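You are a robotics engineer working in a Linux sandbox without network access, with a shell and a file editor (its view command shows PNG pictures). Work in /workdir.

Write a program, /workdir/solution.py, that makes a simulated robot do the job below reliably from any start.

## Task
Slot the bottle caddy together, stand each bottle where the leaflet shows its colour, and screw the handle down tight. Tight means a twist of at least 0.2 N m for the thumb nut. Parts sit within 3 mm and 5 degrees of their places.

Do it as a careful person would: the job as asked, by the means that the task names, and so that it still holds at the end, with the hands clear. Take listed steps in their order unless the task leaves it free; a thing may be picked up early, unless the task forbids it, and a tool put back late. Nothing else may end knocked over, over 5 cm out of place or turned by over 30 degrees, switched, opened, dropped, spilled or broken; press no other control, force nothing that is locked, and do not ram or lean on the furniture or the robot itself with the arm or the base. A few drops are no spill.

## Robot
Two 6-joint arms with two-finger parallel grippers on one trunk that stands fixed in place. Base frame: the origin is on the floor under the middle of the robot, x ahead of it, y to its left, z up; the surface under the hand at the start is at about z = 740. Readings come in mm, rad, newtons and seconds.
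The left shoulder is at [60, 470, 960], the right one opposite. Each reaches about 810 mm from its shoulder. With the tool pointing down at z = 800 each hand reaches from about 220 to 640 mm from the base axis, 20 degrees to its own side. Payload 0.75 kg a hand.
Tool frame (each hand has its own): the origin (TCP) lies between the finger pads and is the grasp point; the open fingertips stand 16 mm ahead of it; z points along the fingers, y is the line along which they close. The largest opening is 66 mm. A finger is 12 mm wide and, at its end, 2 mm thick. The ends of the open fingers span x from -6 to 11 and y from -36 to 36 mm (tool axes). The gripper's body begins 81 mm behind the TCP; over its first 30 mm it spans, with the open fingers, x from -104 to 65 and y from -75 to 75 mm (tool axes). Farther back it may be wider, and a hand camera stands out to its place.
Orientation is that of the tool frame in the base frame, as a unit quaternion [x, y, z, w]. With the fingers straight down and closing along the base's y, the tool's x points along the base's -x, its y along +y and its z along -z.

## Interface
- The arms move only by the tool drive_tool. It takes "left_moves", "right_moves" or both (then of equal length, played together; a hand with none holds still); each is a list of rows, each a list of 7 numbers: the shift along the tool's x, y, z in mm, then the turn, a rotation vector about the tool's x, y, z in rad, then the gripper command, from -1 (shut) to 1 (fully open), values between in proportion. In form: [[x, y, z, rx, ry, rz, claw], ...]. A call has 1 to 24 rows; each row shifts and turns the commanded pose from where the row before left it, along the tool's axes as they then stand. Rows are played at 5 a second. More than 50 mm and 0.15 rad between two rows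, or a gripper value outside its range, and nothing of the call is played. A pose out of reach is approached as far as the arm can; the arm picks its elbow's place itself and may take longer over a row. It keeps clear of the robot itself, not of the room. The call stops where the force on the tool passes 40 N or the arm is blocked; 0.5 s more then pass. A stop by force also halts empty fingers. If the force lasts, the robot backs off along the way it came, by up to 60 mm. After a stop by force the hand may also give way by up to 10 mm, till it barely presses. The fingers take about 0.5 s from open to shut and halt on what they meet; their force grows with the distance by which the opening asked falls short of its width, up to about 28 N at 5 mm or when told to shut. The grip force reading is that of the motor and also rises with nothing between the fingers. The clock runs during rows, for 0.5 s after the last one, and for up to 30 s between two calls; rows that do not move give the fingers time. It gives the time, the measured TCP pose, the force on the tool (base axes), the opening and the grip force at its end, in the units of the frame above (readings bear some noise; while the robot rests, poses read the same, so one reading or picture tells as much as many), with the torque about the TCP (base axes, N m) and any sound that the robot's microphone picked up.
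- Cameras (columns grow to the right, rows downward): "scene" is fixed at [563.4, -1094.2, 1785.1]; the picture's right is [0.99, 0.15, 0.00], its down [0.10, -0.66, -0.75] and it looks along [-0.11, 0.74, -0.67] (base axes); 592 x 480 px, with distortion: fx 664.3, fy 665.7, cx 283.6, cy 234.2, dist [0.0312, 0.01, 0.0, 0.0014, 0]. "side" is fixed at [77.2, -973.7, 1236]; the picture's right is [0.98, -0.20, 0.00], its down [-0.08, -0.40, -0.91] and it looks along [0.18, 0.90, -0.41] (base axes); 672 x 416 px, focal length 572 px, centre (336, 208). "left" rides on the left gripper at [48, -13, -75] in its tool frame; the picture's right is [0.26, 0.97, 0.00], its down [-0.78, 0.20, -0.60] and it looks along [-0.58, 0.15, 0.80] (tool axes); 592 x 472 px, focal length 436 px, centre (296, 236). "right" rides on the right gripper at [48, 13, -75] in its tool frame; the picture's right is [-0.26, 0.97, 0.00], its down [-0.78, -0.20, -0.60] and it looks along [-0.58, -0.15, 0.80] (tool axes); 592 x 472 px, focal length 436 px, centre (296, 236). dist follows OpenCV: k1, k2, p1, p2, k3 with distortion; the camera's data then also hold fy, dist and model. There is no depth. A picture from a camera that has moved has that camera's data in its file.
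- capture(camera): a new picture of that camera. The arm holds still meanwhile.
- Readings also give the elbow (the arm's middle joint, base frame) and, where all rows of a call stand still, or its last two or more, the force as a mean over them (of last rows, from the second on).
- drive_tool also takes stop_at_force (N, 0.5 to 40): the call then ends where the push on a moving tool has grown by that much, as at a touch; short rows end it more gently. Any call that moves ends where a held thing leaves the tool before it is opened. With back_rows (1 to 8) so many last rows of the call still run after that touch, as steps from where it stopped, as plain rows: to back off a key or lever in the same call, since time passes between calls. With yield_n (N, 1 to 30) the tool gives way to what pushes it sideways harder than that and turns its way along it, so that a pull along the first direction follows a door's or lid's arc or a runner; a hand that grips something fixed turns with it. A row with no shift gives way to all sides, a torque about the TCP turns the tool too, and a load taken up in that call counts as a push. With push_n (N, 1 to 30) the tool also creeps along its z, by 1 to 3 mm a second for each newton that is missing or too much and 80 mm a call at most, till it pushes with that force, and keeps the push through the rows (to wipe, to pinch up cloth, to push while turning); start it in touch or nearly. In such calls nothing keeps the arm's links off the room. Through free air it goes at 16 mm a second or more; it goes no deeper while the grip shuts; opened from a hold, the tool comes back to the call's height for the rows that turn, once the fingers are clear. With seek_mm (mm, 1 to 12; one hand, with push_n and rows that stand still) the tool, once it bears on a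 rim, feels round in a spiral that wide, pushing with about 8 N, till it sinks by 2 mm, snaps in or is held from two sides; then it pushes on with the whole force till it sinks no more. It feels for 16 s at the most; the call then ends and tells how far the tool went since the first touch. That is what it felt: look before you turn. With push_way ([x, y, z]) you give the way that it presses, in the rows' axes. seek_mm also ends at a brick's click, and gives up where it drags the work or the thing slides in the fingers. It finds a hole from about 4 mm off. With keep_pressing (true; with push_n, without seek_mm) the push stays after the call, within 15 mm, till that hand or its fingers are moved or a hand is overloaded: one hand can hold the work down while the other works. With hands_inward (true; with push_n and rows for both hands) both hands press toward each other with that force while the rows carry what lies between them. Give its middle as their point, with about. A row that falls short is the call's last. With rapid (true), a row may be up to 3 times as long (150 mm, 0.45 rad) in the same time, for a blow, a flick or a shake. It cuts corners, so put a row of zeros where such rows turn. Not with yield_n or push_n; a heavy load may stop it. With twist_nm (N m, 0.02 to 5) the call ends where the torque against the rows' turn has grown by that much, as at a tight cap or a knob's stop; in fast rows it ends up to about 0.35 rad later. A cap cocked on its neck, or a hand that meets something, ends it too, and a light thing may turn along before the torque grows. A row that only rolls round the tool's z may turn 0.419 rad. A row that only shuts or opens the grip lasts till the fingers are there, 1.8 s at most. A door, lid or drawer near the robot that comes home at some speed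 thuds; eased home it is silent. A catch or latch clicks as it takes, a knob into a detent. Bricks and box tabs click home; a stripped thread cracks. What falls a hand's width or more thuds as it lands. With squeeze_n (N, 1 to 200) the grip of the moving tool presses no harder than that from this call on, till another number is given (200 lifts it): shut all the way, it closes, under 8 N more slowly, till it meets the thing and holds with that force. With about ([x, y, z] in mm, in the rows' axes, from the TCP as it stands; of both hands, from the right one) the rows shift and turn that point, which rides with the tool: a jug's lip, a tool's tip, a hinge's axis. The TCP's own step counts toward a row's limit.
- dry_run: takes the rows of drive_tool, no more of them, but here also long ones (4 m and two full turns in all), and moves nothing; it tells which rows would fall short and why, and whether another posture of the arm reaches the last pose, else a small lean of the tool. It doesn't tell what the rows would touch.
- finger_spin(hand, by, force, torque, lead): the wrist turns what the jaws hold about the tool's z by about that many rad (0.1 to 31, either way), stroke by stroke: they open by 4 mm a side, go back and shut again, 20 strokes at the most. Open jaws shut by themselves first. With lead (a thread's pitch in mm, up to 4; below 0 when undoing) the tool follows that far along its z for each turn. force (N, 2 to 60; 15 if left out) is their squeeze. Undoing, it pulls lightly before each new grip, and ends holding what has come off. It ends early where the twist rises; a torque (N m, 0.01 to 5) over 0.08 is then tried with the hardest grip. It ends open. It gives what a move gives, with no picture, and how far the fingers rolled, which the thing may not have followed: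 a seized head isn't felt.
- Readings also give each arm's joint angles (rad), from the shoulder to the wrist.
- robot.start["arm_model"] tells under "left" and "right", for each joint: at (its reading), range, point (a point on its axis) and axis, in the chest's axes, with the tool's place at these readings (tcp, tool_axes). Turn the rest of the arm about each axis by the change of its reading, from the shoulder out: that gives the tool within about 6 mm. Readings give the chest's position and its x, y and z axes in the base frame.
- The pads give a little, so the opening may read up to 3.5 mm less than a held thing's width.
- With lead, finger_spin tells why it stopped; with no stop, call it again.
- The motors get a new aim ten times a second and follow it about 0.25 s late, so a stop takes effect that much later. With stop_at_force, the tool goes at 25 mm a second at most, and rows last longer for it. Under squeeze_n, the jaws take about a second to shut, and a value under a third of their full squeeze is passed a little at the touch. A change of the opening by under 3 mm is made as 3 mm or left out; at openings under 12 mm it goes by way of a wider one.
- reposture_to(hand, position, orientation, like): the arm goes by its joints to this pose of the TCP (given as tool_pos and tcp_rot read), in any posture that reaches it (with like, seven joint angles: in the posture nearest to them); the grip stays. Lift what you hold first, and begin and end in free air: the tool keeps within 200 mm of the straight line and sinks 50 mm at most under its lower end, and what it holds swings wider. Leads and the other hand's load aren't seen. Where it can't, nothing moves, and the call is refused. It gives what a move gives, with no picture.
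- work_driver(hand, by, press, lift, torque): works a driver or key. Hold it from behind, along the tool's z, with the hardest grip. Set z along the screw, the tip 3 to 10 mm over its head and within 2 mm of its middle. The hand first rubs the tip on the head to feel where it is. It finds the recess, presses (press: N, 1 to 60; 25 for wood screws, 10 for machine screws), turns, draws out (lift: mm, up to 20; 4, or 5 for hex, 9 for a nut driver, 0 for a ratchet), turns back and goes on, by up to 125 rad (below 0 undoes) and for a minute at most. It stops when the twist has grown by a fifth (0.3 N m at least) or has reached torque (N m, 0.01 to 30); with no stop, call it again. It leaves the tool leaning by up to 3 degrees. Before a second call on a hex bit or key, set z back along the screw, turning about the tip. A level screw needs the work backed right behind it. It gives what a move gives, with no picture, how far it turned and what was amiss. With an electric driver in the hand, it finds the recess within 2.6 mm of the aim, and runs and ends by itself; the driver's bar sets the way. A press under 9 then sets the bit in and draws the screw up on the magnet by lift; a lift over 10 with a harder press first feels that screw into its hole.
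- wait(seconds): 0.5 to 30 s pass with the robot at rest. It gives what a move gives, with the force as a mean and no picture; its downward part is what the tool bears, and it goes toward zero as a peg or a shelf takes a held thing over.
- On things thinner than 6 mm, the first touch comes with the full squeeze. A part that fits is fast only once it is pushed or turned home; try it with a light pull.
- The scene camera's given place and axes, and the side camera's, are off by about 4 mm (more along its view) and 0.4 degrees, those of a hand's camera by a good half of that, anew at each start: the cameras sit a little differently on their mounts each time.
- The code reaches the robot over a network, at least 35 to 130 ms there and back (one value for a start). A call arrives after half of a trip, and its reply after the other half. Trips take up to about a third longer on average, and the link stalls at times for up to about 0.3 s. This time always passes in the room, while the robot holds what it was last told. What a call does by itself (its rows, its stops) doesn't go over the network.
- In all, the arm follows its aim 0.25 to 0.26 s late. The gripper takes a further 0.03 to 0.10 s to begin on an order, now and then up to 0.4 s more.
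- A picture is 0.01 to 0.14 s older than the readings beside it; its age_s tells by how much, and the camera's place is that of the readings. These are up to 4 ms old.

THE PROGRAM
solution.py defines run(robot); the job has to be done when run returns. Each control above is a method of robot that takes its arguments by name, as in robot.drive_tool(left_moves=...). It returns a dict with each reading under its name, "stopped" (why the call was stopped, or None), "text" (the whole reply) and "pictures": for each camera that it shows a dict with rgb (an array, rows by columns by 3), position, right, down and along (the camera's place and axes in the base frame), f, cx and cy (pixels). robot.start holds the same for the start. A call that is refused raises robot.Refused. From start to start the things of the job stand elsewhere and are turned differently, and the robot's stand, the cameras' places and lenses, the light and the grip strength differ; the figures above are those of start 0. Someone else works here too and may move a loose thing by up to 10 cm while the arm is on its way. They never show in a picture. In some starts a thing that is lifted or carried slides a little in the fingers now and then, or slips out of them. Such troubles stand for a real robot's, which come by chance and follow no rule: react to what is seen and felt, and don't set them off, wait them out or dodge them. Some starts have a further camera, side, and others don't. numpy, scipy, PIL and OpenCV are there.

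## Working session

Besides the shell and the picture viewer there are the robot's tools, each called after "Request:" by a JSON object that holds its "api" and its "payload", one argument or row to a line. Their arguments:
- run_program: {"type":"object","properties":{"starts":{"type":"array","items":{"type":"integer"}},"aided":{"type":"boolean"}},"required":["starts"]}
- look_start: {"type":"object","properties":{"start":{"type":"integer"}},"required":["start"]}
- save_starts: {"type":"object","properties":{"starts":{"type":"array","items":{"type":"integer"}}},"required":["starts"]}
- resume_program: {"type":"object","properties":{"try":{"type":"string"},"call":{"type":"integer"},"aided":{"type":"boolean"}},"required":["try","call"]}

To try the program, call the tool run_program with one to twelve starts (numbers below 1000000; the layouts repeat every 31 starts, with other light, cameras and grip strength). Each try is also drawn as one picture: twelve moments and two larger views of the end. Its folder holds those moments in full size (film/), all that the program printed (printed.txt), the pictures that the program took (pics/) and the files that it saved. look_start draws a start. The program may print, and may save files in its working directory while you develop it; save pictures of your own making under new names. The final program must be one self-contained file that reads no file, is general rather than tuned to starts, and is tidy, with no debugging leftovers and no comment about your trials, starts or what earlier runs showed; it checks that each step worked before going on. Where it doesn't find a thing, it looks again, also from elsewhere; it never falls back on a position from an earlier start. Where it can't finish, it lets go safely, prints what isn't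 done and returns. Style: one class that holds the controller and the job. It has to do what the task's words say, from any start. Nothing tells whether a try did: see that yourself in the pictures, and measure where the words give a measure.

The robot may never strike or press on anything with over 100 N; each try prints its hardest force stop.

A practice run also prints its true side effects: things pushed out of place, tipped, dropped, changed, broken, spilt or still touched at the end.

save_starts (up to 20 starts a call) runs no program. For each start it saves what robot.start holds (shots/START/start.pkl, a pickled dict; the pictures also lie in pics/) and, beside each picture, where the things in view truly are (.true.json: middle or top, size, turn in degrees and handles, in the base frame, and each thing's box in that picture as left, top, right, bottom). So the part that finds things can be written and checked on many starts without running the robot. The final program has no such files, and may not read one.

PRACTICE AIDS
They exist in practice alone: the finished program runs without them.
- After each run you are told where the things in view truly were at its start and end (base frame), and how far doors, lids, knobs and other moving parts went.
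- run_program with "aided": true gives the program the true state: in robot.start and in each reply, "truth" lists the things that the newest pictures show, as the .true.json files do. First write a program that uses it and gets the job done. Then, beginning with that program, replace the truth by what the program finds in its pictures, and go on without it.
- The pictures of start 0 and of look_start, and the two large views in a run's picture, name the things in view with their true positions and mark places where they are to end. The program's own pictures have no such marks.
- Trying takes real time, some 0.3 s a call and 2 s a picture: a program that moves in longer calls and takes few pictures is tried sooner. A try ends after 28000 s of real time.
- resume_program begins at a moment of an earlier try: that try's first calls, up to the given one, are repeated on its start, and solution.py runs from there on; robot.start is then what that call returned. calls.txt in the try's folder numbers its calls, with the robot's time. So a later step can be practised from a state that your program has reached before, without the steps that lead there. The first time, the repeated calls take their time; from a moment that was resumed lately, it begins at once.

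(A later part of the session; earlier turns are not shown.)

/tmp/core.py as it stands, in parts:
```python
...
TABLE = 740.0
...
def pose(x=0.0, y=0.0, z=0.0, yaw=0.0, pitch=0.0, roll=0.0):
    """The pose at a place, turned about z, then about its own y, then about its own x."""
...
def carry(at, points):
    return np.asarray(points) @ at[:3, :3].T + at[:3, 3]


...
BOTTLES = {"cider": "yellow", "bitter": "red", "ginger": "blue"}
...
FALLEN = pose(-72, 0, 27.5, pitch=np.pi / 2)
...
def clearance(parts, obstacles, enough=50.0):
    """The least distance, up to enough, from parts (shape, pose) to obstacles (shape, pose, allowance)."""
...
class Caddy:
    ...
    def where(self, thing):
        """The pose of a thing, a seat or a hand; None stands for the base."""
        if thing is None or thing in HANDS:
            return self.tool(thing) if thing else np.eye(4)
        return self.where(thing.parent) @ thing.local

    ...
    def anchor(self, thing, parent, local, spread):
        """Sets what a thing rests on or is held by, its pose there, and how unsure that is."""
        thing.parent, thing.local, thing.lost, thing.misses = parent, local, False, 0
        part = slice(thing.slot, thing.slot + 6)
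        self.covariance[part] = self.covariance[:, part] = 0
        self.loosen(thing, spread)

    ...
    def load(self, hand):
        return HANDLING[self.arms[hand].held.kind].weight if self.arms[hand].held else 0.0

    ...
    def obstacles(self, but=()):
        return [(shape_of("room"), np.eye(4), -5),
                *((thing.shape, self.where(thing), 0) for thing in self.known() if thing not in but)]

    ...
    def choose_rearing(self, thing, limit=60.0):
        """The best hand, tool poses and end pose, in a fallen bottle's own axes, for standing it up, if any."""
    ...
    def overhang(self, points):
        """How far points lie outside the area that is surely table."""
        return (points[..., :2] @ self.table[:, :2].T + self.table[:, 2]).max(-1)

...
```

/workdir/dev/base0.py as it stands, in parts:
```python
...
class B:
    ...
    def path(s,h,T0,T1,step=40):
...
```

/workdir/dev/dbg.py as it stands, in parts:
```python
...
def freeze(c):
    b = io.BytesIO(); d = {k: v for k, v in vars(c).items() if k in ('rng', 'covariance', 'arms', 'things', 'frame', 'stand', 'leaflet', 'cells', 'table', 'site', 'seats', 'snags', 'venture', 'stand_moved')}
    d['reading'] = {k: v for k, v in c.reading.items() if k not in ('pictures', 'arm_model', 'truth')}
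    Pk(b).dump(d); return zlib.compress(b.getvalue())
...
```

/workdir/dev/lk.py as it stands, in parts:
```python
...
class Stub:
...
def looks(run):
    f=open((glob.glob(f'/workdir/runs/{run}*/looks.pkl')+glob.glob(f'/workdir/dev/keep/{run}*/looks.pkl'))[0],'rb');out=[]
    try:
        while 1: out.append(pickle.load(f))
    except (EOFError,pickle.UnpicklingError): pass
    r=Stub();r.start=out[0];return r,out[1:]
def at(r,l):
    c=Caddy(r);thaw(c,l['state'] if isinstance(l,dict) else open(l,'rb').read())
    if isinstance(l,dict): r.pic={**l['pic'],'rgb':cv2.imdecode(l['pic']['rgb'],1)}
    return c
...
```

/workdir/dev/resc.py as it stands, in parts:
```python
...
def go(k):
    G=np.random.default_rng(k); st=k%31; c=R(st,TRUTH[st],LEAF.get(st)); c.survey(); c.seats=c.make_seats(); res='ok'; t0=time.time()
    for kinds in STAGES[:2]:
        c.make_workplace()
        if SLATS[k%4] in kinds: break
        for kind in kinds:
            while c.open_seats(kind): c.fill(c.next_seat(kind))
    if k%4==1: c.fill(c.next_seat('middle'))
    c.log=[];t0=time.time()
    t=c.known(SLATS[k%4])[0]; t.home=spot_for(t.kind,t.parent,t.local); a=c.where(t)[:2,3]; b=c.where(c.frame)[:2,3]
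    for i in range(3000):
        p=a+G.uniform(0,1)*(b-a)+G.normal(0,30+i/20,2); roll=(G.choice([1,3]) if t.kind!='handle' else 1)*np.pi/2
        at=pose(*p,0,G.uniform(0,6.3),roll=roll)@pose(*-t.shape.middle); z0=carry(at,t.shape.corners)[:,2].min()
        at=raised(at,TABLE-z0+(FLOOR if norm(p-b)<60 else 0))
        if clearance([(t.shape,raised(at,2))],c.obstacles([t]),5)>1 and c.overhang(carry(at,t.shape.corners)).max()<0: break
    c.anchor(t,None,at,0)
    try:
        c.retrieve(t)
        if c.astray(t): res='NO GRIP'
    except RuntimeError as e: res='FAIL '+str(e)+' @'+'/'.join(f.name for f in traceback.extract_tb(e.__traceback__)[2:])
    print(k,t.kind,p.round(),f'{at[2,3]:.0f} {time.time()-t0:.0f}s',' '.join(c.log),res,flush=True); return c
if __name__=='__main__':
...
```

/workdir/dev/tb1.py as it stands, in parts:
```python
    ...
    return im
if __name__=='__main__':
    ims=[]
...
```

View /workdir/view/a.png

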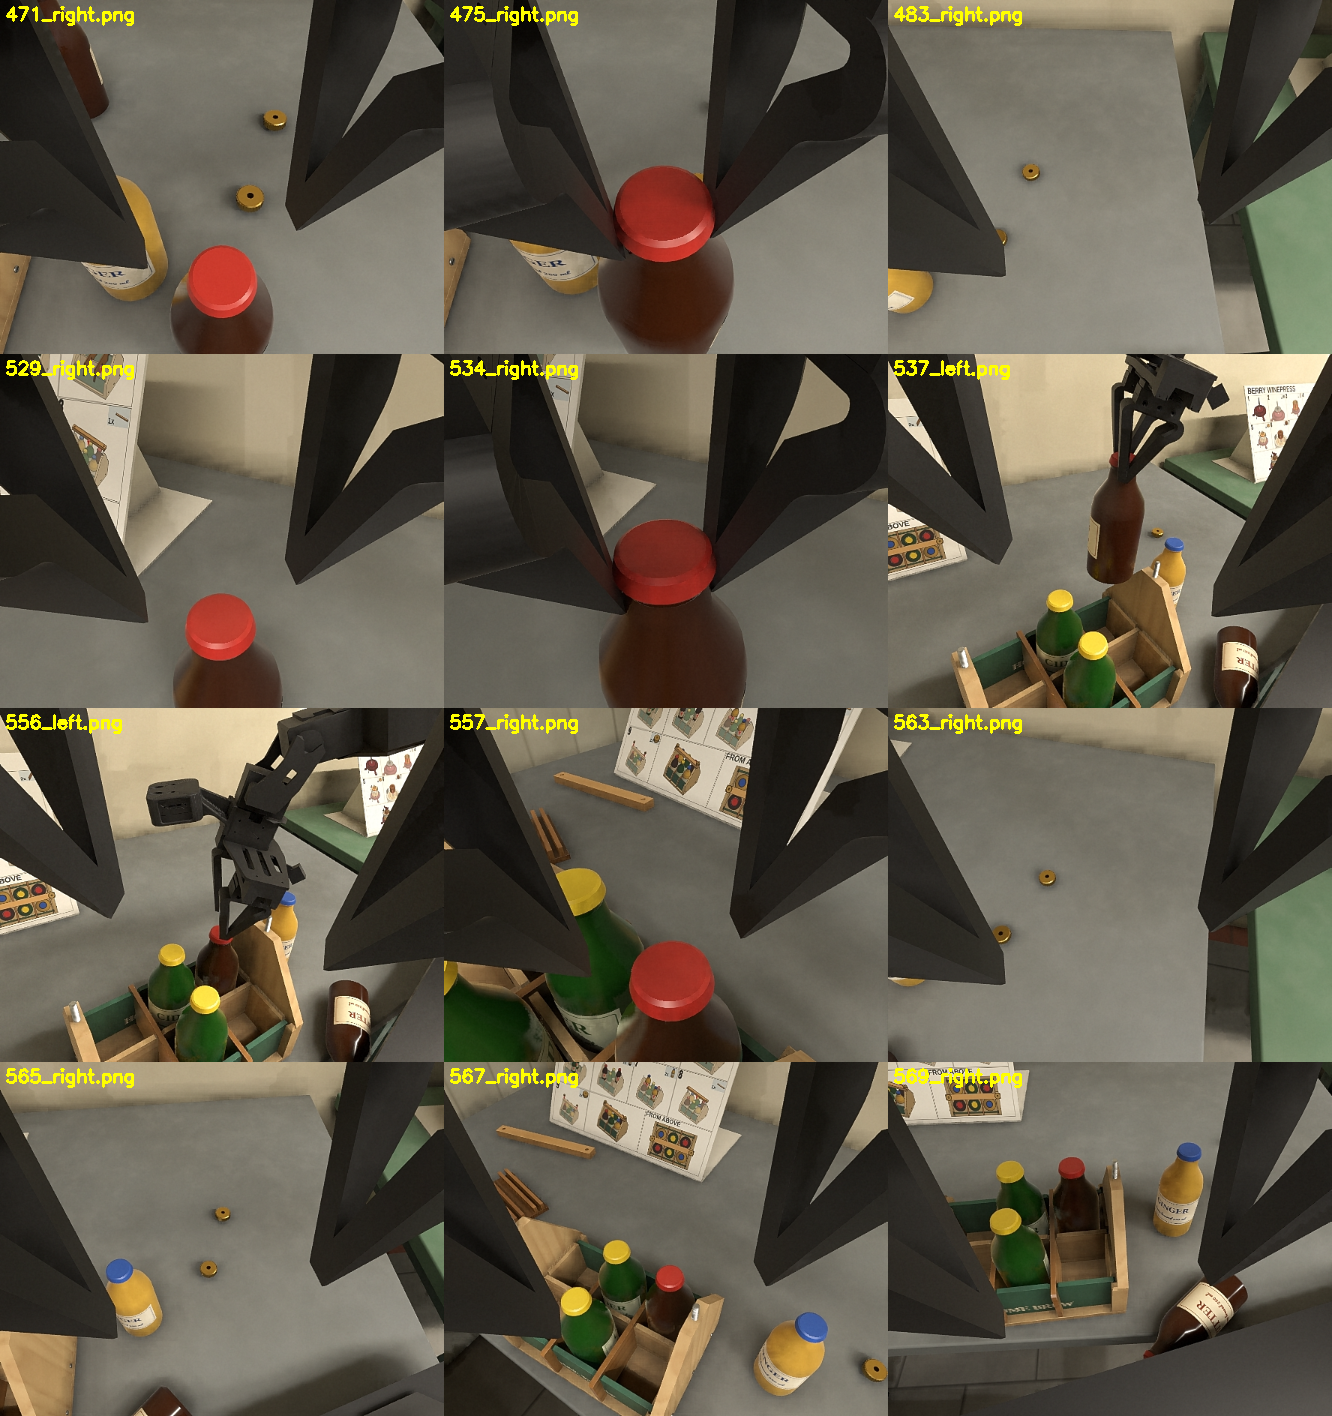

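```bash
cd /workdir && sed -n 1,215p src/d_filter.py
```

```text
# ---------------------------------------------------------------- grips and reach

def handling(width, opening, weight, pinch, depth, shifts, leans, lift, entry, stops, relay=np.inf, back=55,
             axial=False):
    """How a kind of thing is handled.

    The fingers come from back along their axis, and meet it at the height pinch, depth ahead of the TCP.
    It leaves its place by lift, and comes to its seat from entry above. Each stop on the way down has a
    height and the error that is allowed there: sideways, but in height at the last.
    To pass it from hand to hand by way of the table costs relay. The fingers leave it upward, unless axial.
    """
    return SimpleNamespace(**locals())


HANDLING = {
    "middle": handling(6, 18, 0.5, 45, 5, (0, -15, 15, -55, 55), (10, 20, 25, 30), 75, 190,
                       {162: 2, 143: 3, 73: 2, 53: 4, 0: 2.5}),
    "side": handling(6, 18, 0.5, 45, 5, (0, -15, 15, -55, 55, -75, 75), (10, 20, 28, 34, 40), 75, 120,
                     {96: 3, 76: 2, 53: 4, 0: 2.5}),
    "cross": handling(6, 18, 0.5, 45, 5, (-42, -34, -26, 26, 34, 42), (15, 23, 30, 38), 75, 110,
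                      {70: 2, 50: 2.5, 20: 4, 0: 2.5}),
    **{kind: handling(29, 48, 3.7, 141, 0, (0,), (15, 25, 33, 45), 35, 155, {72: 3.5, 35: 4, 7: 1.3, 0: 4.5}, 15)
       for kind in BOTTLES},
    "handle": handling(24, 60, 0.5, 7.5, 11, (0, -25, 25, -50, 50), (10, 20, 30, 40), 35, 45,
                       {29: 1.5, 14: 4, 0: 2.5}, 60),
    "nut": handling(26, 48, 0.4, 9.5, 10.5, (0,), (15, 30, 45, 52), 35, 30, {7: 0.8, 0: 1.3}, 6),
    "frame": handling(12, 44, 0, 125, 0, (0,), (10, 20, 30, 40), 0, 0, {}, back=105, axial=True),
}
STAGES = (("middle", "side"), ("cross",), (*BOTTLES, "handle", "nut"))
RETREAT, ELBOW_ROOM = 35, 60
# The thread's pitch, and the last joint's angle at either end of a stroke.
PITCH, STROKE = 1.0, 2.7
# Twists as read, the wrist's own friction included: of a nut that is down, of a tight one, and the one to aim at.
SNUG, TIGHT, FIRM = 0.14, 0.24, 0.32


def squared(kind, grip):
    """A grip after the pads have turned a thing that they met askew."""
    if kind in ROUND or abs(grip[0, 1]) < 0.1:
        return grip
    skew = wrap(np.arctan2(-grip[0, 1], grip[1, 1]), np.pi)
    return pose(grip[0, 3], 0, grip[2, 3], -skew) @ pose_of(grip[:3, :3], 0)


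def tip_height(tool):
    return carry(tool, finger_shape(1).corners)[:, 2].min()


def grounded(tool):
    """A tool pose with the fingertips down on the table if they are near it, for the deepest hold on a low thing."""
    gap = tip_height(tool) - TABLE
    return raised(tool, -gap - 0.5) if gap < 6 else tool


@cache
def grips(kind):
    """Tool poses in a thing's frame, as taken and as held, their costs, and the turns that leave the thing as it is.

    Rough grips reach farther but only serve to move a thing on the table.
    """
    how, tools, chosen = HANDLING[kind], [], []
    angles = list(product(how.shifts, np.r_[0, how.leans, np.negative(how.leans)], [0]))
    if kind == "handle":
        angles += product((0, -35, 35, -70, 70), (-50, -40, -28, 28, 40, 50), (-45, -34, -23, -12, 12, 23, 34, 45))
    for shift, lean, skew in angles:
        tool = (pose(shift, 0, how.pinch) @ pointing(skew * DEG, lean * DEG)
                @ pose(-4.5 * abs(np.sin(lean * DEG)), 0, -how.depth))
        tool = raised(tool, max(0, 2.5 - tip_height(tool)))
        if carry(tool, arm_shapes("left")[3].corners)[:, 2].min() > 8:
            tools, chosen = [*tools, tool], [*chosen, (shift, lean, skew)]
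    limits = {"nut": (0, 0, 0), "handle": (50, 40, 45)}.get(kind, (np.inf, 40, 0))
    return SimpleNamespace(
        tools=np.array(tools), held=np.array([squared(kind, tool) for tool in tools]),
        costs=np.square(np.divide(chosen, (40, 22, 16))).sum(1), rough=(np.abs(chosen) > limits).any(1),
        turns=np.array([pose(yaw=yaw * DEG) for yaw in range(0, 360, 15 if kind in ROUND else 180)]))


def pinching(width):
    """How a thing of some width is gripped when it is turned any way."""
    return SimpleNamespace(width=width, opening=min(width + 16, OPENING), back=65, axial=True)


def stray_grips(kind, reaches=(22, 12, 8, 5)):
    """Grips from all four sides on a board or the handle, each with its cost and its way of handling."""
    shape, leans = shape_of(kind), (0, -20, 20, -40, 40, -60, 60)
    section = np.array(list(product((-7, 0, 7), [0], (4, shape.high[2] - 4))))
    shifts = [x for x in range(-108, 109, 12) if depths(shape.planes, section + [x, 0, 0]).max() < 0]
    for depth, shift, lean, quarter, yaw in product(reaches, shifts, leans, range(4), (0, np.pi)):
        width, height = np.roll((shape.high - shape.low)[1:], quarter)
        if depth < height + 8:
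            tool = pose(shift) @ pointing(yaw, lean * DEG) @ pose(-3, 0, depth / 2 - 16)
            tool = pose(*shape.middle, roll=quarter * np.pi / 2) @ raised(tool, height / 2 - depth - tip_height(tool))
            yield 30 / depth + (shift / 35) ** 2 + (lean / 22) ** 2, tool, pinching(width)


def strain(root, wrists):
    """What the stretch of an arm costs with its wrist at some places."""
    stretch = norm(wrists - root[:3, 3], axis=-1)
    return ((stretch - 540).clip(0) / 30) ** 2 + 3 * (stretch - 594).clip(0)


def overload(arm, kind, places, setting):
    """What it costs to take a bottle from some poses beyond where the arm can raise it, or to set it down there."""
    excess = (outreach(arm.root, places) - arm.reach).clip(0) * (kind in BOTTLES)
    return (excess / 12) ** 2 if setting else excess / 30


def efforts(arm, kind, places, rise, setting):
    """The strain of holding a thing at each of some poses and higher by rise, with each grip and in each turn."""
    tools, places = grips(kind).held if setting else grips(kind).tools, np.reshape(places, (-1, 4, 4))
    wrists = np.einsum("nij,gtj->ngti", places[:, :3], grips(kind).turns @ tools[:, None] @ [0, 0, -HAND, 1],
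                       optimize=True)
    return (strain(arm.root, wrists) + strain(arm.root, wrists + rise * UP)
            + overload(arm, kind, places, setting)[:, None, None])


def rearing(at, slide):
    """The poses of a fallen bottle as it is drawn along by slide, its neck raised, and tipped up over its heel."""
    heel = pose(*at[:2, 3], TABLE - 1, np.arctan2(at[1, 2], at[0, 2]))
    stages = [(0, 90), (0, 80), *((slide, angle) for angle in range(75, -1, -15))]
    poses = np.array([heel @ pose(shift, pitch=angle * DEG) @ pose(-28) for shift, angle in stages])
    return poses @ pose(yaw=heading(inv(poses[0]) @ at))


def awkwardness(q):
    """What a posture costs for being near the joints' limits."""
    room = np.minimum(q - JOINT_LOW, JOINT_HIGH - q)
    if room.min() < 0.01:
        return np.inf
    return (((0.35 - np.delete(room, 2)).clip(0) / 0.15) ** 2).sum() + 0.05 * q[3:] @ q[3:]


def tightness(gap):
    return (max(25 - gap, 0) / 9) ** 2 + 7 * max(5 - gap, 0) if gap > 0.5 else np.inf


def crampedness(kind, at, obstacles):
    """What each grip and turn costs for the room that an open hand has with a thing at a pose."""
    return np.array([[tightness(clearance(hand_parts("left", at @ turn @ grip, HANDLING[kind].opening), obstacles, 25))
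                      for turn in grips(kind).turns] for grip in grips(kind).held])


def passing(*holds):
    """What the room between two hands costs as they come to a thing and leave it, each with its grip and handling."""
    gap = 25
    for ((hand, grip, how), (other, its_grip, its_how)), part in product(permutations(holds), (0.3, 0.6, 1, 0)):
        if gap > 0:
            still = [(shape, at, 8 + 14 * part) for shape, at in hand_parts(other, its_grip, its_how.opening)]
            gap = clearance(hand_parts(hand, grip @ pose(z=-part * how.back), how.opening), still, gap)
    return tightness(gap)


def seat_for(kind, parent, local, entry, stops):
    """A place to put a thing, with the cost of each grip there."""
    return SimpleNamespace(kind=kind, parent=parent, local=local, entry=entry, stops=list(stops.items()),
                           costs=grips(kind).costs[:, None], thing=None)


def spot_for(kind, parent, local):
    """A place outside the caddy to put a thing."""
    stops = {24: 1.5, 6: 4, 0: 3} if kind in BOARDS else {12: 8, 0: 8}
    return seat_for(kind, parent, local, HANDLING[kind].lift, stops)


# ---------------------------------------------------------------- dragging the frame

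# Places and headings on the table are complex numbers here. A chart has a value for each frame of this lattice.
SPACING, TURNING = 20, 10 * DEG
PLACES, WAYS = np.broadcast_arrays(
    (np.arange(270, 660, SPACING)[:, None] + 1j * np.arange(-240, 320, SPACING))[..., None],
    np.exp(1j * np.arange(0, np.pi, TURNING)))
PULLS = np.outer((15, 30, 50, 75, 105, 140, 180), np.exp(1j * np.arange(0, 360, 15) * DEG)).ravel()


def level_poses(places, ways):
    places, ways = (np.ravel(each) for each in np.broadcast_arrays(places, ways))
    poses = np.tile(pose(z=TABLE), (len(places), 1, 1))
    poses[:, :2, 3], poses[:, :2, 0] = np.c_[places.real, places.imag], np.c_[ways.real, ways.imag]
    poses[:, :2, 1] = np.c_[-ways.imag, ways.real]
    return poses


def level(at):
    return complex(*at[:2, 3]), np.exp(1j * heading(at))


def ground_gaps(shape, places, other, at):
    """The signed distance, seen from above, from a shape at each of some places to another one at a pose."""
    points = carry(at, other.feelers[::4])
    local = (points[points[:, 2] < TABLE + 200, :2] - places[:, None, :2, 3]) @ places[:, :2, :2]
    if shape.round:
        return norm(local, axis=2).min(1) - shape.high[0]
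    beyond = np.abs(local) - shape.high[:2]
    return (norm(beyond.clip(0), axis=2) + beyond.max(2).clip(None, 0)).min(1)


def wall(end):
    return pose(end * STUD_X, yaw=np.pi / 2)


def dragged(places, ways, pulls):
    """Where frames get to when the wall that they head for is pulled along; the far feet trail."""
    askew = 2 * np.arctan(np.tan(np.angle(ways / pulls) / 2) * np.exp(-np.abs(pulls) / 240))
    turned = pulls / np.abs(pulls) * np.exp(1j * askew)
    return places + STUD_X * (ways - turned) + pulls, turned


def charted(chart, places, ways):
    """A chart's values between its frames; it repeats in heading."""
    places = (np.atleast_1d(places) - PLACES.flat[0]) / SPACING
    index = np.broadcast_arrays(places.real.clip(0, chart.shape[0] - 1), places.imag.clip(0, chart.shape[1] - 1),
                                np.angle(ways) / TURNING)
    return map_coordinates(chart, index, order=1, mode="grid-wrap")
```

```bash
cd /workdir && cat src/b_shapes.py
```

```text
# ---------------------------------------------------------------- shapes

def prism(outline, axis, low, high):
    outline = np.array(outline, float)
    return np.vstack([np.insert(outline, axis, low, 1), np.insert(outline, axis, high, 1)])


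def box(x0, x1, y0, y1, z0, z1):
    return prism([(x0, y0), (x1, y0), (x1, y1), (x0, y1)], 2, z0, z1)


def ring(x, y, radius, z, count):
    angle = np.arange(count) * 2 * np.pi / count
    return np.c_[x + radius * np.cos(angle), y + radius * np.sin(angle), np.full(count, z)]


def facets(corners):
    planes = ConvexHull(corners).equations
    return planes[np.unique(planes.round(4) + 0.0, axis=0, return_index=True)[1]]


def depths(planes, points):
    """Signed distance, never too large, from each point to the nearest of some convex pieces."""
    return (planes[:, :, :3] @ points.T + planes[:, :, 3:]).max(1).min(0)


def solid(pieces=(), turned=(), rims=(), step=3.0, grain=11.0):
    """A shape of convex pieces, turned parts (x, y, profile of radius and height) and sharp rims.

    It holds planes for hiding and clearance, samples of its edges and outlines, and skin points.
    """
    rng = np.random.default_rng(0)
    frusta, outline = [], []
    for x, y, profile in turned:
        for (r0, z0), (r1, z1) in zip(profile, profile[1:]):
            if z1 > z0:
                frusta.append(np.vstack([ring(x, y, r0, z0, 12), ring(x, y, r1, z1, 12)]))
                count = round(np.hypot(r1 - r0, z1 - z0) / step)
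                outline += [(x, y, r0 + (r1 - r0) * part, z0 + (z1 - z0) * part, (r0 - r1) / (z1 - z0))
                            for part in (np.arange(count) + 0.5) / max(count, 1)]
    hulls = [*pieces, *frusta]
    planes = [facets(corners) for corners in hulls]
    points, ways = [np.zeros((0, 3))], [np.zeros((0, 3))]
    for corners, faces in zip(pieces, planes):
        on = np.abs(corners @ faces[:, :3].T + faces[:, 3]) < 1e-4
        for i, j in zip(*np.nonzero(np.triu(on.astype(int) @ on.T >= 2, 1))):
            count = int(norm(corners[j] - corners[i]) / step)
            points.append(corners[i] + np.outer(np.arange(count) + 0.5, corners[j] - corners[i]) / max(count, 1))
            ways.append(np.tile(unit(corners[j] - corners[i]), (count, 1)))
    most = max(map(len, planes))
    planes = np.array([np.resize(faces, (most, 4)) for faces in planes])
    points, ways = np.vstack(points), np.vstack(ways)
    side = unit(np.cross(ways, [0.3, 0.5, 0.81]))
    buried = [depths(planes, points + 0.3 * (side * np.cos(a) + np.cross(ways, side) * np.sin(a))) < 1e-6
              for a in np.arange(0, 360, 10) * DEG]
    sharp = np.mean(buried, 0) < 0.45
    points, ways = points[sharp], ways[sharp]
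    for x, y, radius, z in rims:
        circle = ring(x, y, radius, z, max(12, int(2 * np.pi * radius / step)))
        points, ways = np.vstack([points, circle]), np.vstack([ways, unit(np.cross(UP, circle - [x, y, z]))])
    skin = []
    for corners in hulls:
        triangles = corners[ConvexHull(corners).simplices]
        areas = norm(np.cross(triangles[:, 1] - triangles[:, 0], triangles[:, 2] - triangles[:, 0]), axis=1) / 2
        chosen = np.searchsorted(np.cumsum(areas), np.arange(grain ** 2 / 2, areas.sum(), grain ** 2))
        skin.append(np.einsum("nk,nki->ni", rng.dirichlet([1, 1, 1], len(chosen)), triangles[chosen]))
    corners = np.vstack(hulls)
    middle = (corners.min(0) + corners.max(0)) / 2
    skin = rng.permutation(np.vstack(skin))
    return SimpleNamespace(planes=planes, points=points, ways=ways, outline=np.reshape(outline, (-1, 5)), skin=skin,
                           hulls=hulls, corners=corners, low=corners.min(0), high=corners.max(0), middle=middle,
                           radius=norm(corners - middle, axis=1).max(), paints=[], halo=[], round=not pieces,
                           feelers=np.vstack([skin, corners, points[::max(1, int(grain / step))]]))


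def painted(shape, *paints, halo=()):
    """Adds colour probes, each a paint with the heights between which it lies, and points that lack the first."""
    shape.halo = halo
    for name, low, high in paints:
        points = shape.middle + 0.9 * (shape.skin - shape.middle) if shape.radius < 40 else shape.skin
        shape.paints.append((name, points[(points[:, 2] >= low) & (points[:, 2] <= high)][:60]))
    return shape


FEET, FLOOR, CLEAT_TOP, WALL_TOP, THREAD_TOP, STUD_TOP, STUD_X = 3.3, 11.3, 75.8, 165.0, 185.6, 188.0, 111.0
CELL, BOARD_HEIGHT, HANDLE_HEIGHT, NUT_HEIGHT = 68.0, 62.0, 14.5, 14.0
HANDLE_TOP = WALL_TOP + HANDLE_HEIGHT
STAND_PITCH, STAND_FLOOR = 38.0, 8.0
STAND_SLOTS = [pose(0, place * STAND_PITCH, STAND_FLOOR) for place in range(-2, 3)]
BOARDS = ("middle", "side", "cross")
BOTTLES = {"cider": "yellow", "bitter": "red", "ginger": "blue"}
SLATS, ROUND = (*BOARDS, "handle"), (*BOTTLES, "nut")
# The pose of a bottle that lies on its side, from the point under its middle.
FALLEN = pose(-72, 0, 27.5, pitch=np.pi / 2)
# The caps in the leaflet's view from above, row by row, in the frame of the sheet's lower edge.
DOTS = np.array([(0.5 * up, y, 1 + 0.866 * up) for up in (61, 32) for y in (-99, -128, -157)])


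def frame_shape():
    pieces = [box(-117, 117, -82, 82, FEET, FLOOR)]
    gable = [(-82, FLOOR), (82, FLOOR), (82, CLEAT_TOP), (18, WALL_TOP), (-18, WALL_TOP), (-82, CLEAT_TOP)]
    for end in (-1, 1):
        pieces.append(prism(gable, 0, end * 105, end * 117))
        for side, (a, b) in product((-1, 1), ((3.4, CELL - 3.4), (CELL + 3.4, 82))):
            cleat = np.vstack([box(99, 105, a, b, FLOOR, CLEAT_TOP - 4),
                               box(101.1, 105, a + 2.5, b - 2.5, CLEAT_TOP, CLEAT_TOP)[:4]])
            pieces.append(cleat * [end, side, 1])
    studs = [(end * STUD_X, 0, [(2.9, WALL_TOP), (2.9, STUD_TOP - 4), (2.2, STUD_TOP)]) for end in (-1, 1)]
    return painted(solid(pieces, studs, grain=14), ("wood", 0, WALL_TOP))


def board_shape(kind):
    """A board with its origin under its middle. Cross boards are slotted from below, others from above."""
    cross = kind == "cross"
    half, slots = (81.8, (-CELL, 0, CELL)) if cross else (104.4, (-CELL / 2, CELL / 2))
    cuts = [-half, *(slot + way * 3.65 for slot in slots for way in (-1, 1)), half]
    outlines = [[(a + 2.4, 62), (b - 2.4, 62), (b, 59.3), (b, 30.6), (a, 30.6), (a, 59.3)]
                for a, b in zip(cuts[::2], cuts[1::2])]
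    outlines.append([(-half, 30.6), (half, 30.6), (half, 2.6), (half - 2.4, 0), (2.4 - half, 0), (-half, 2.6)])
    pieces = [prism([(x, BOARD_HEIGHT - z if cross else z) for x, z in outline], 1, -3, 3) for outline in outlines]
    return painted(solid(pieces), ({"cross": "brown", "side": "green", "middle": "wood"}[kind], 40, 60))


def stand_shape():
    ribs = [box(-70, 70, k * STAND_PITCH + side * 3.75, k * STAND_PITCH + side * 9.75, STAND_FLOOR, 22)
            for k in range(-2, 3) for side in (-1, 1)]
    return painted(solid([box(-70, 70, -92, 92, 0, STAND_FLOOR), *ribs], grain=25), ("brown", 4, 23))


def bottle_shape(kind):
    core = [(25.5, 0), (27.8, 4), (28, 88), (24, 101), (14.5, 117), (12, 128), (12, 138.4), (14.9, 138.4),
            (13.4, 143.7), (12, 144.9)]
    rims = [(0, 0, 27.9, 3.4), (0, 0, 15, 138.4), (0, 0, 13.5, 143.8), (0, 0, 12.1, 145)]
    shape, heights = solid([], [(0, 0, core)], rims, 2.4, 9), np.r_[4:86:3, 86:126, 126:137:2]
    glass = PchipInterpolator([4, 84, 92, 98, 104, 110, 116, 122, 128, 137],
                              [27.9, 28.3, 27.2, 26.1, 23, 19.6, 16.2, 14, 13.2, 12.4])
    shape.outline = np.c_[np.zeros((len(heights), 2)), glass(heights), heights, -glass(heights, 1)]
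    return painted(shape, (BOTTLES[kind], 139, 146), (kind, 80, 115), halo=ring(0, 0, 27, 141, 12))


@cache
def shape_of(kind):
    if kind in BOTTLES:
        return bottle_shape(kind)
    if kind in BOARDS:
        return board_shape(kind)
    if kind == "handle":
        holes = [(end * STUD_X, 0, 3.7, z) for end in (-1, 1) for z in (0, HANDLE_HEIGHT)]
        halo = np.array(list(product(range(-110, 111, 44), (-30, 30), [7])))
        return painted(solid([box(-124, 124, -12, 12, 0, HANDLE_HEIGHT)], rims=holes), ("wood", 1, 16), halo=halo)
    if kind == "nut":
        rims = [(0, 0, 11.95, NUT_HEIGHT), (0, 0, 3.25, NUT_HEIGHT), (0, 0, 13, 12.8), (0, 0, 13, 5.2)]
        shape = solid([], [(0, 0, [(7, 0), (7, 5.2), (12.9, 5.2), (12.9, 12.8), (11.9, NUT_HEIGHT)])], rims, 1.5, 6)
        shape.outline = shape.outline[shape.outline[:, 4] == 0]
        return painted(shape, ("brass", 5, 15), halo=ring(0, 0, 26, 9, 12))
    if kind == "leaflet":
        return solid([prism([(0, 0), (150, 263), (153, 261), (3, 0)], 1, -210, 210)], step=6, grain=40)
    if kind == "room":
        housings = [box(-20, 154, side * 376, side * 564, 833, 995) for side in (-1, 1)]
        return solid([box(-200, 175, -800, 800, 500, 835), *housings], step=2000, grain=500)
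    if kind == "table":
        return solid([box(0, 1000, -900, 900, 500, TABLE - 4)], step=2000, grain=500)
    if kind == "berth":
        return solid([box(-117, 117, -82, 82, 0, 1)], step=5, grain=9)
    return {"frame": frame_shape, "stand": stand_shape}[kind]()


def joined(parts):
    """One shape of several that have flat faces, each given with its pose."""
    whole = solid([carry(at, hull) for shape, at in parts for hull in shape.hulls], step=4, grain=40)
    whole.paints = [(name, carry(at, points[:20])) for shape, at in parts for name, points in shape.paints]
    return whole


@cache
def finger_shape(side):
    """A finger with its pad in the plane y = 0, and the edges of it that its own camera sees."""
    def section(z, x0, x1, y0, y1):
        return box(x0, x1, side * y0, side * y1, z, z)[:4]
    waist, heel = section(-12, -12, 14, 0, 14), section(-50, -25, 22, 6, 30)
    shape = solid([np.vstack([section(16, -2, 8.5, 0, 2.5), waist]), np.vstack([waist, heel]),
                   np.vstack([heel, section(-81, -18, 18, 8, 30)])], step=8, grain=12)
    lines = [((8.554, 2.94, 14), (15.853, 18.403, -22), 24), ((-2.246, 0.109, 14), (-17.305, 4.27, -28), 24),
             ((4, -0.087, 15.857), (-3, -0.029, 15.62), 6)]
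    shape.marks = np.vstack([np.linspace(a, b, count) for a, b, count in lines]) * [1, side, 1]
    shape.mark_ways = unit(np.vstack([[np.subtract(b, a)] * count for a, b, count in lines]) * [1, side, 1])
    return shape


@cache
def arm_shapes(hand):
    """Upper arm, forearm, wrist and gripper body, in the frames that links() gives."""
    y = -13 * SIDE[hand]
    gripper = [box(-20, 18, -75, 75, -102, -76), box(-26, 22, -26, 26, -150, -102),
               box(-106, -26, -25, 25, -142, -94), box(18, 65, y - 12, y + 12, -94, -71)]
    return [solid(pieces, step=grain, grain=grain) for pieces, grain in (
        ([box(-70, 30, -35, 35, 0, 330)], 60), ([box(-25, 25, -35, 35, -25, 300)], 30),
        ([box(-28, 28, -32, 32, -25, 50)], 20), (gripper, 14))]


def arm_parts(hand, root, q, width):
    """The shapes of an arm with their poses, the two fingers and the gripper's body last."""
    frames, shapes = links(root, q), arm_shapes(hand)
    fingers = [(finger_shape(side), frames[5] @ pose(y=side * width / 2)) for side in (-1, 1)]
    return [*zip(shapes, (frames[1], frames[2], frames[4])), *fingers, (shapes[3], frames[5])]


def hand_parts(hand, tool, width):
    """The shapes of a hand and its wrist, with their poses."""
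    fingers = [(finger_shape(side), tool @ pose(y=side * width / 2)) for side in (-1, 1)]
    return [*fingers, (arm_shapes(hand)[3], tool), (arm_shapes(hand)[2], tool @ pose(z=-HAND, yaw=np.pi / 4))]


def hides(shape, points, eye, margin=-0.08):
    """Which points the shape hides from the eye, all given in the shape's own frame."""
    ray = eye - points
    along = np.clip(((shape.middle - points) * ray).sum(1) / (ray * ray).sum(1), 0, 1)
    hidden = norm(points + along[:, None] * ray - shape.middle, axis=1) < shape.radius + 2
    if hidden.any():
        near = shape.planes[:, :, :3] @ points[hidden].T + shape.planes[:, :, 3:] - margin
        far = (shape.planes[:, :, :3] @ eye + shape.planes[:, :, 3] - margin)[:, :, None]
        crossing = near / (near - far + 1e-12)
        enter = np.where(near > 0, np.where(far > 0, 2, crossing), 0).max(1)
        leave = np.where((far > 0) & (near <= 0), crossing, 1).min(1)
        hidden[hidden] = (enter < leave).any(0)
    return hidden


def distance(shape, at, points, enough):
    """The least distance from points to a shape at a pose, up to enough."""
    local = (points - at[:3, 3]) @ at[:3, :3]
    bounds = np.maximum(shape.low - local, local - shape.high).max(1)
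    close = bounds < max(enough, 0)
    return min(enough, np.maximum(depths(shape.planes, local[close]), bounds[close]).min()) if close.any() else enough


def clearance(parts, obstacles, enough=50.0):
    """The least distance, up to enough, from parts (shape, pose) to obstacles (shape, pose, allowance)."""
    middles = np.array([carry(at, shape.middle) for shape, at in parts])
    radii = np.array([shape.radius for shape, _ in parts])
    feelers = [carry(at, shape.feelers) for shape, at in parts]
    least = enough
    for shape, at, allowance in obstacles:
        local = (middles - at[:3, 3]) @ at[:3, :3]
        gaps = norm(np.maximum(np.maximum(shape.low - local, local - shape.high), 0), axis=1) - radii
        for index in np.nonzero(gaps - allowance < least)[0]:
            gap = distance(shape, at, feelers[index], least + allowance)
            if gap < 20:
                gap = distance(*parts[index], carry(at, shape.corners), gap)
            least = gap - allowance
    return least
```

```bash
cd /workdir && cat dev/fb.py; cat dev/off.py | head -30; cat dev/ed.py; cat dev/m_b.py dev/m_drop.py; ls -d dev/keep/* runs/*/looks.pkl | tr '\n' ' '; df -h /workdir | tail -1; sed -n '/^class Caddy/,$p' src/d_filter.py | head -120
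```

```text
from lk import *
def last_survey(run):
    r,L=looks(run);txt=open(glob.glob(f'/workdir/runs/{run}*/log.txt')[0]).read().split('\n')
    n=[int(l[1:l.index(']')]) for l in txt if 'SURVEY' in l][-1];L=[l for l in L if l['call']>n];views=[];T={}
    for l in L:
        c=at(r,l);v=c.snap(l['hand']);v.rgb=r.pic['rgb'];views.append(v)
        for t in l['truth'] or []: T[tuple(t['centre'])]=t
    c=at(r,L[0])
    drops=[(l.split()[1],np.array(l[l.index('[')+1:l.index(']')].split(),float)) for l in open(glob.glob(f'/workdir/runs/{run}*/printed.txt')[0]) if l.startswith('DROP')]
    for t in c.things:
        t.fell_at=dict(drops).get(t.kind) if t.lost else None
    return c,views,list(T.values())
def tell(t,a):
    z=carry(a,t.shape.corners)[:,2];return f"{carry(a,t.shape.middle).round()} yaw{wrap(heading(a),np.pi)/DEG:.0f} tilt{tilt(a)/DEG:.0f} z{z.min():.0f}-{z.max():.0f}"
def truths(c,t,T):
    return [f"{x['centre']} yaw{wrap(x['yaw']*DEG,np.pi)/DEG:.0f} tilt{x['tilt']} z{x['foot_top_z']}" for x in T if kind_of(x['name'])==t.kind and all(norm(carry(c.where(o),o.shape.middle)-x['centre'])>8 for o in c.known(t.kind) if o is not t)]
"""offline helpers: replay logged pictures through the filter"""
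import os
os.environ['OMP_NUM_THREADS']='1'
import pickle,sys,time,glob,collections
src=''.join(open('/workdir/src/'+f).read() for f in sorted(os.listdir('/workdir/src')) if f.endswith('.py'))
open('/tmp/core.py','w').write(src)
exec(compile(src,'/tmp/core.py','exec'),globals())
cv2.setNumThreads(1)
np.set_printoptions(precision=2,suppress=True,linewidth=180,legacy='1.25')
TRUTH=pickle.load(open('/workdir/dev/truth.pkl','rb'))
class Replay:
    Refused=KeyError
    def __init__(s,start): s.start=pickle.load(open(f'/workdir/shots/{start}/start.pkl','rb'))
    def capture(s,camera): return {'pictures':{camera:s.pic}}
def load(c,l):
    c.reading=l['r'];c.robot.pic=l['pic'];v=c.snap(l['cam']);v.rgb=l['pic']['rgb'];return v
def kind_of(n):
    for k in('frame','stand','middle','side','cross','cider','bitter','ginger','handle','nut'):
        if k in n: return k
def seed(c,things,sd=1.):
    things=[t for t in things if t['centre'][1]>-600]
    m=[t for t in things if 'middle' in t['name']][0];x=[t for t in things if 'cross' in t['name']][0]
    S=pose(*m['centre'][:2],740,m['yaw']*DEG)
    if (inv(S)@np.r_[x['centre'],1])[1]<0: S=S@pose(yaw=np.pi)
    c.anchor(c.stand,None,S,resting('stand',sd,.01))
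    for t in things:
        k=kind_of(t['name'])
        if k and k not in BOARDS+('stand',):
            th=[x for x in c.things if x.kind==k and x.lost][0]
            c.anchor(th,None,pose(*t['centre'][:2],740,t['yaw']*DEG*(k not in ROUND)),resting(k,sd,.01))
import os
os.chdir('/workdir')
A,B,C,D,E,F,G,H=sorted('src/'+f for f in os.listdir('src') if f.endswith('.py'))
def sub(f,a,b,n=1):
    s=open(f).read();assert a in s,(f,a);open(f,'w').write(s.replace(a,b,n))
def between(f,a,b,new):
    s=open(f).read();i=s.index(a);j=s.index(b,i) if b else len(s);open(f,'w').write(s[:i]+new+s[j:])
import re
def MAIN(c):
    h='left';c.synchronise(h)
    for y,z,yaw,lean,roll,w in [(326,798,90,0,0,22),(326,798,-90,0,0,22),(326,798,90,20,0,22),(392,798,90,0,0,22),(392,798,90,20,0,22),(392,798,-90,-20,0,22),(392,798,76,20,0,22),(392,798,-104,-20,0,22),(392,798,-104,-30,0,22),(326,798,90,0,10,22),(326,798,90,0,-10,22),(326,798,-90,0,0,12),(326,806,-90,0,0,12),(70,759,-90,0,0,48),(70,759,0,0,0,48),(70,759,0,-15,0,48)]:
        c.set_claw(h,w)
        P=[c.arms[h].aim,pose(290,y,960)@pointing(yaw*DEG,lean*DEG)]+[pose(x,y,z)@pointing(yaw*DEG,lean*DEG,roll*DEG) for x in range(246,181,-3)]
        t=c.robot.robot.dry_run(left_moves=[[*step_between(a,b).round(4).tolist(),2*w/66-1] for a,b in zip(P,P[1:])])['text']
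        m=re.search(r'[Rr]ows? (\d+)',t);k=m and int(m.group(1))
        gap=k and [round(clearance([p],[(shape_of('room'),np.eye(4),0)])) for p in arm_parts(h,shoulder(h),inverse(shoulder(h),P[k]),w)[3:]]
        print((y,z,yaw,lean,roll,w),k and P[k][0,3],gap,k and round(slack(inverse(shoulder(h),P[k])),2),re.findall(r'\(row \d+: ([^;]*)',t))
RNG = np.random.default_rng(0)
def drop_on_way(c, hand, seat, part):
    arm = c.arms[hand]; thing = arm.held
    turn = (c.ways(hand, thing, inv(thing.local), seat, 90, c.tool(hand), 8) or [(0, np.eye(4))])[0][1]
    goal = inverse(arm.root, raised(c.where(seat) @ turn @ inv(thing.local), seat.entry))
    path = c.route(hand, goal, 22) or c.route(hand, goal, 10)
    if path:
        qs = [a + p * (b - a) for a, b in zip(path, path[1:]) for p in eased(c.span(hand, a, b) / 28)]
        c.follow(hand, qs[:max(1, int(part * len(qs)))])
    print('DROP', thing.kind, f'{part:.2f}', c.where(thing)[:3, 3]); c.say('DROP', thing.kind)
    c.set_claw(hand, HANDLING[thing.kind].width + 14); c.set_claw(hand, 0); c.check_load(hand)
DROPPED = set()
STAGES = (("middle", "side"), ("cross",), ("handle",))
def approach(c, hand, seat):
    thing = c.arms[hand].held
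    if seat.parent is c.frame and thing.slot not in DROPPED:
        DROPPED.add(thing.slot); drop_on_way(c, hand, seat, np.random.default_rng(c.robot.n).uniform(0.1, 0.7))
    return Caddy.approach(c, hand, seat)
def assemble(c):
    Caddy.assemble(c)
    for seat in c.open_seats(*ROUND): seat.kind = 'none'
Debug.approach, Debug.assemble = approach, assemble
TROUBLES = []
def attempt(c, step, *a):
    try: step(*a)
    except (RuntimeError, c.robot.Refused) as e:
        if 'slipped' not in str(e): print('Trouble:', e); TROUBLES.append(e)
        if len(TROUBLES) >= 3:
            for seat in c.seats: seat.kind = 'none'
        return False
    return True
Debug.attempt = attempt
dev/keep/015_start40 dev/keep/015_start41 dev/keep/015_start42 dev/keep/015_start43 dev/keep/015_start44 dev/keep/015_start45 dev/keep/015_start46 dev/keep/015_start47 dev/keep/015_start48 dev/keep/015_start49 dev/keep/015_start50 dev/keep/015_start51 runs/015_start40/looks.pkl runs/015_start41/looks.pkl runs/015_start42/looks.pkl runs/015_start43/looks.pkl runs/015_start44/looks.pkl runs/015_start45/looks.pkl runs/015_start46/looks.pkl runs/015_start47/looks.pkl runs/015_start48/looks.pkl runs/015_start49/looks.pkl runs/015_start50/looks.pkl runs/015_start51/looks.pkl runs/016_start2/looks.pkl runs/016_start4/looks.pkl runs/017_start2/looks.pkl runs/018_start4/looks.pkl runs/019_start4/looks.pkl runs/020_start2/looks.pkl runs/022_start2/looks.pkl runs/023_start2/looks.pkl runs/024_start2/looks.pkl runs/026_start2/looks.pkl runs/027_start2/looks.pkl runs/028_start2/looks.pkl runs/029_start8/looks.pkl runs/030_start8/looks.pkl runs/031_start101/looks.pkl runs/031_start103/looks.pkl runs/031_start115/looks.pkl runs/031_start93/looks.pkl runs/031_start94/looks.pkl runs/031_start96/looks.pkl runs/032_start93/looks.pkl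 runs/033_start128/looks.pkl runs/033_start129/looks.pkl runs/033_start133/looks.pkl runs/033_start134/looks.pkl runs/033_start136/looks.pkl runs/033_start142/looks.pkl runs/033_start147/looks.pkl runs/033_start150/looks.pkl runs/034_start128/looks.pkl runs/034_start147/looks.pkl runs/034_start166/looks.pkl runs/034_start168/looks.pkl runs/034_start170/looks.pkl runs/034_start172/looks.pkl runs/034_start180/looks.pkl runs/034_start184/looks.pkl runs/035_start147/looks.pkl runs/035_start166/looks.pkl runs/035_start168/looks.pkl runs/035_start170/looks.pkl runs/035_start180/looks.pkl runs/035_start184/looks.pkl runs/036_start147/looks.pkl runs/037_start147/looks.pkl runs/038_start200/looks.pkl runs/038_start201/looks.pkl runs/038_start202/looks.pkl runs/038_start203/looks.pkl runs/038_start204/looks.pkl runs/038_start205/looks.pkl runs/038_start206/looks.pkl runs/038_start207/looks.pkl runs/039_start208/looks.pkl runs/039_start209/looks.pkl runs/039_start210/looks.pkl runs/039_start211/looks.pkl runs/039_start212/looks.pkl runs/039_start213/looks.pkl runs/039_start214/looks.pkl runs/039_start215/looks.pkl runs/040_start216/looks.pkl runs/040_start217/looks.pkl runs/040_start218/looks.pkl runs/040_start219/looks.pkl runs/040_start220/looks.pkl runs/040_start221/looks.pkl runs/040_start222/looks.pkl runs/040_start225/looks.pkl runs/043_start205/looks.pkl runs/043_start206/looks.pkl runs/043_start208/looks.pkl runs/043_start213/looks.pkl runs/043_start215/looks.pkl runs/044_start208/looks.pkl runs/044_start213/looks.pkl runs/045_start205/looks.pkl runs/045_start206/looks.pkl runs/045_start208/looks.pkl runs/045_start215/looks.pkl runs/046_start200/looks.pkl runs/046_start201/looks.pkl runs/046_start205/looks.pkl runs/046_start208/looks.pkl runs/047_start200/looks.pkl runs/047_start202/looks.pkl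 runs/047_start203/looks.pkl runs/047_start207/looks.pkl runs/050_start317/looks.pkl runs/050_start320/looks.pkl runs/051_start320/looks.pkl /dev/vda        252G   25G   57G  31% /
class Caddy:
    """Holds the estimate of the scene, the arm control and the job."""

    def __init__(self, robot):
        self.robot, self.reading = robot, robot.start
        self.rng = np.random.default_rng(1)
        self.covariance = np.diag(np.tile(ARM_SPREAD.ravel(), 2) ** 2)
        self.arms, self.things = {}, []
        for index, hand in enumerate(HANDS):
            q = self.joints(hand)
            mount = inv(forward(shoulder(hand), q)) @ self.camera_reading(robot.start["pictures"][hand])
            self.arms[hand] = SimpleNamespace(
                slot=ARM_SPREAD.size * index, offset=np.zeros(6), drift=np.zeros(6), drift_at=q, eye=mount,
                root=shoulder(hand), mount=mount, cast=np.zeros(2, np.float32), aim=None, synced=False, came_from=q,
                goal=q, lag=np.zeros(6), stick=np.zeros(6), way=np.zeros(6), claw=1.0, held=None, reach=600,
                how=None, way_out=None)
        self.frame, self.stand, self.leaflet = (self.add(kind) for kind in ("frame", "stand", "leaflet"))
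        for kind, local in zip(("side", "side", "middle", "cross", "cross"), STAND_SLOTS):
            self.anchor(self.add(kind), self.stand, local, SLOTTED)
        for kind in ("handle", *BOTTLES, *BOTTLES, "nut", "nut"):
            self.add(kind)
        self.cells = self.table = self.site = self.venture = None
        self.seats, self.snags, self.stand_moved = [], [], False

    # ------------------------------------------------------------ readings and the filter

    def joints(self, hand):
        """The arm's joint angles as read, from both the joints' and the tool's reading."""
        tool = pose_of(Rotation.from_quat(self.reading[f"{hand}_tcp_rot"]).as_matrix(),
                       self.reading[f"{hand}_tool_pos"])
        q = np.delete(self.reading[f"{hand}_joint angles"], 2) * JOINT_SIGNS[hand]
        weights = np.array([1, 1, 1, 200, 200, 200])
        gain = weights[:, None] * (inv(adjoint(tool)) @ joint_twists(shoulder(hand), q))
        return q + np.linalg.solve(gain.T @ gain + 300 ** 2 * np.eye(6),
                                   gain.T @ (weights * step_between(forward(shoulder(hand), q), tool)))

    def width(self, hand):
        return self.reading[f"{hand}_width"]

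    @staticmethod
    def camera_reading(picture):
        axes = np.array([picture["right"], picture["down"], picture["along"]]).T
        return pose_of(Rotation.from_matrix(axes).as_matrix(), picture["position"])

    def kinship(self, hand, q):
        return np.exp(-norm((q - self.arms[hand].drift_at) * [1, 1, 1, 0.7, 0.7, 0.3]) / 0.8)

    def error(self, hand, q):
        """True less read joint angles: a lasting offset, and a drift that holds only near the last look."""
        arm = self.arms[hand]
        return arm.offset + arm.drift * self.kinship(hand, q)

    def true_joints(self, hand, q=None):
        q = self.joints(hand) if q is None else q
        return q + self.error(hand, q)

    def tool(self, hand, q=None):
        return forward(self.arms[hand].root, self.true_joints(hand, q))

    def parts(self, hand):
        return arm_parts(hand, self.arms[hand].root, self.true_joints(hand), self.width(hand))

    def where(self, thing):
        """The pose of a thing, a seat or a hand; None stands for the base."""
        if thing is None or thing in HANDS:
            return self.tool(thing) if thing else np.eye(4)
        return self.where(thing.parent) @ thing.local

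    def known(self, *kinds):
        """The things, of these kinds or of all, whose places are known."""
        return [thing for thing in self.things if (thing.kind in kinds or not kinds)
                and not thing.lost and not getattr(thing.parent, "lost", False)]

    def sway(self, thing, q=None):
        """How the state's errors move a thing, or a hand at the reading q: a twist for each."""
        if thing in HANDS:
            arm, gain = self.arms[thing], np.zeros((6, len(self.covariance)))
            gain[:, arm.slot:arm.slot + 12] = np.tile(joint_twists(arm.root, self.true_joints(thing, q)), 2)
            gain[:, arm.slot + 18:arm.slot + 24] = adjoint(arm.root)
            return gain
        gain = np.zeros((6, len(self.covariance))) if thing.parent is None else self.sway(thing.parent)
        gain[:, thing.slot:thing.slot + 6] = adjoint(self.where(thing))
        return gain

    def drift_to(self, hand, q):
        arm, keep = self.arms[hand], self.kinship(hand, q)
        part = slice(arm.slot + 6, arm.slot + 12)
        self.covariance[part] *= keep
        self.covariance[:, part] *= keep
        self.covariance[part, part] += np.diag((1 - keep ** 2) * ARM_SPREAD[1] ** 2)
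        arm.drift, arm.drift_at = arm.drift * keep, q

    def add(self, kind):
        thing = SimpleNamespace(slot=len(self.covariance), kind=kind, shape=shape_of(kind), parent=None, local=None,
                                lost=True, misses=0, home=None, fell_at=None)
        self.covariance = np.pad(self.covariance, (0, 6))
        self.things.append(thing)
        return thing

    def anchor(self, thing, parent, local, spread):
        """Sets what a thing rests on or is held by, its pose there, and how unsure that is."""
        thing.parent, thing.local, thing.lost, thing.misses = parent, local, False, 0
        part = slice(thing.slot, thing.slot + 6)
        self.covariance[part] = self.covariance[:, part] = 0
        self.loosen(thing, spread)

    def loosen(self, thing, spread):
        part = slice(thing.slot, thing.slot + 6)
        self.covariance[part, part] += spread

    def memory(self):
        """All that is estimated now, to be recalled after trying out a supposition."""
        states = [(each, dict(vars(each))) for each in (*self.arms.values(), *self.things)]
        return [(self, {"covariance": self.covariance.copy()}), *states]

    def recall(self, memory):
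        for each, state in memory:
            vars(each).update(state)
        self.covariance = self.covariance.copy()
```

```bash
cd /workdir && cat > dev/hl0.py <<'E'
from lk import *
def cases(n,seed=0):
    rng=np.random.default_rng(seed);files=sorted(glob.glob('/workdir/runs/04[07]*/state_*_deliver.bin')+glob.glob('/workdir/runs/039*/state_*_deliver.bin'));out=[];starts={}
    for f in rng.permutation(files*4):
        d=os.path.dirname(f)
        if d not in starts: r=Stub();r.start=pickle.load(open(d+'/looks.pkl','rb'));starts[d]=r
        c=at(starts[d],str(f));held=[a for a in c.arms.values() if a.held and a.held.kind in BOTTLES]
        if not held: continue
        t=held[0].held;p=c.where(t)[:2,3];goal=c.where(c.frame)[:2,3];held[0].held=None
        for _ in range(50):
            xy=p+rng.uniform(0,.8)*(goal-p)+rng.normal(0,60,2);a=pose(*xy,TABLE,rng.uniform(0,6.28))@FALLEN
            c.anchor(t,None,a,0)
            if clearance([(t.shape,a)],c.obstacles([t])[1:],5)>1 and c.overhang(xy)<10 and xy[0]>205: break
        else: continue
        yield c,t;n-=1
        if n==0: return
def tell(c,t):
    a=t.local;cap=carry(a,[0,0,141]);return f"mid{carry(a,[0,0,72])[:2].round()} cap{cap[:2].round()} frame{c.where(c.frame)[:2,3].round()} gap{clearance([(t.shape,a)],c.obstacles([t]),50):.0f}"
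if __name__=='__main__':
    seed=int(sys.argv[1]);bad=[]
    for i,(c,t) in enumerate(cases(30,seed)):
        t0=time.time();h,_,_=c.choose_rearing(t)
        if not h: print(seed,i,tell(c,t),f'{time.time()-t0:.0f}s',flush=True);bad.append((c.robot.start,freeze(c),c.things.index(t) if 0 else [k for k,x in enumerate(c.things) if x is t][0]))
    pickle.dump(bad,open(f'/workdir/dev/hl_bad{seed}.pkl','wb'));print(len(bad),'of 30')
E
(dev/py hl0.py 0 > /tmp/h0.txt 2>&1 &  dev/py hl0.py 1 > /tmp/h1.txt 2>&1; wait); cat /tmp/h0.txt /tmp/h1.txt
```

```text
0 22 mid[ 618. -181.] cap[ 578. -125.] frame[485.  70.] gap42 1s
1 of 30
1 24 mid[645. 149.] cap[692.  98.] frame[474. 137.] gap32 1s
1 25 mid[ 536. -204.] cap[ 572. -145.] frame[422. -39.] gap23 2s
1 26 mid[ 629. -192.] cap[ 580. -144.] frame[347. -35.] gap23 1s
3 of 30
```

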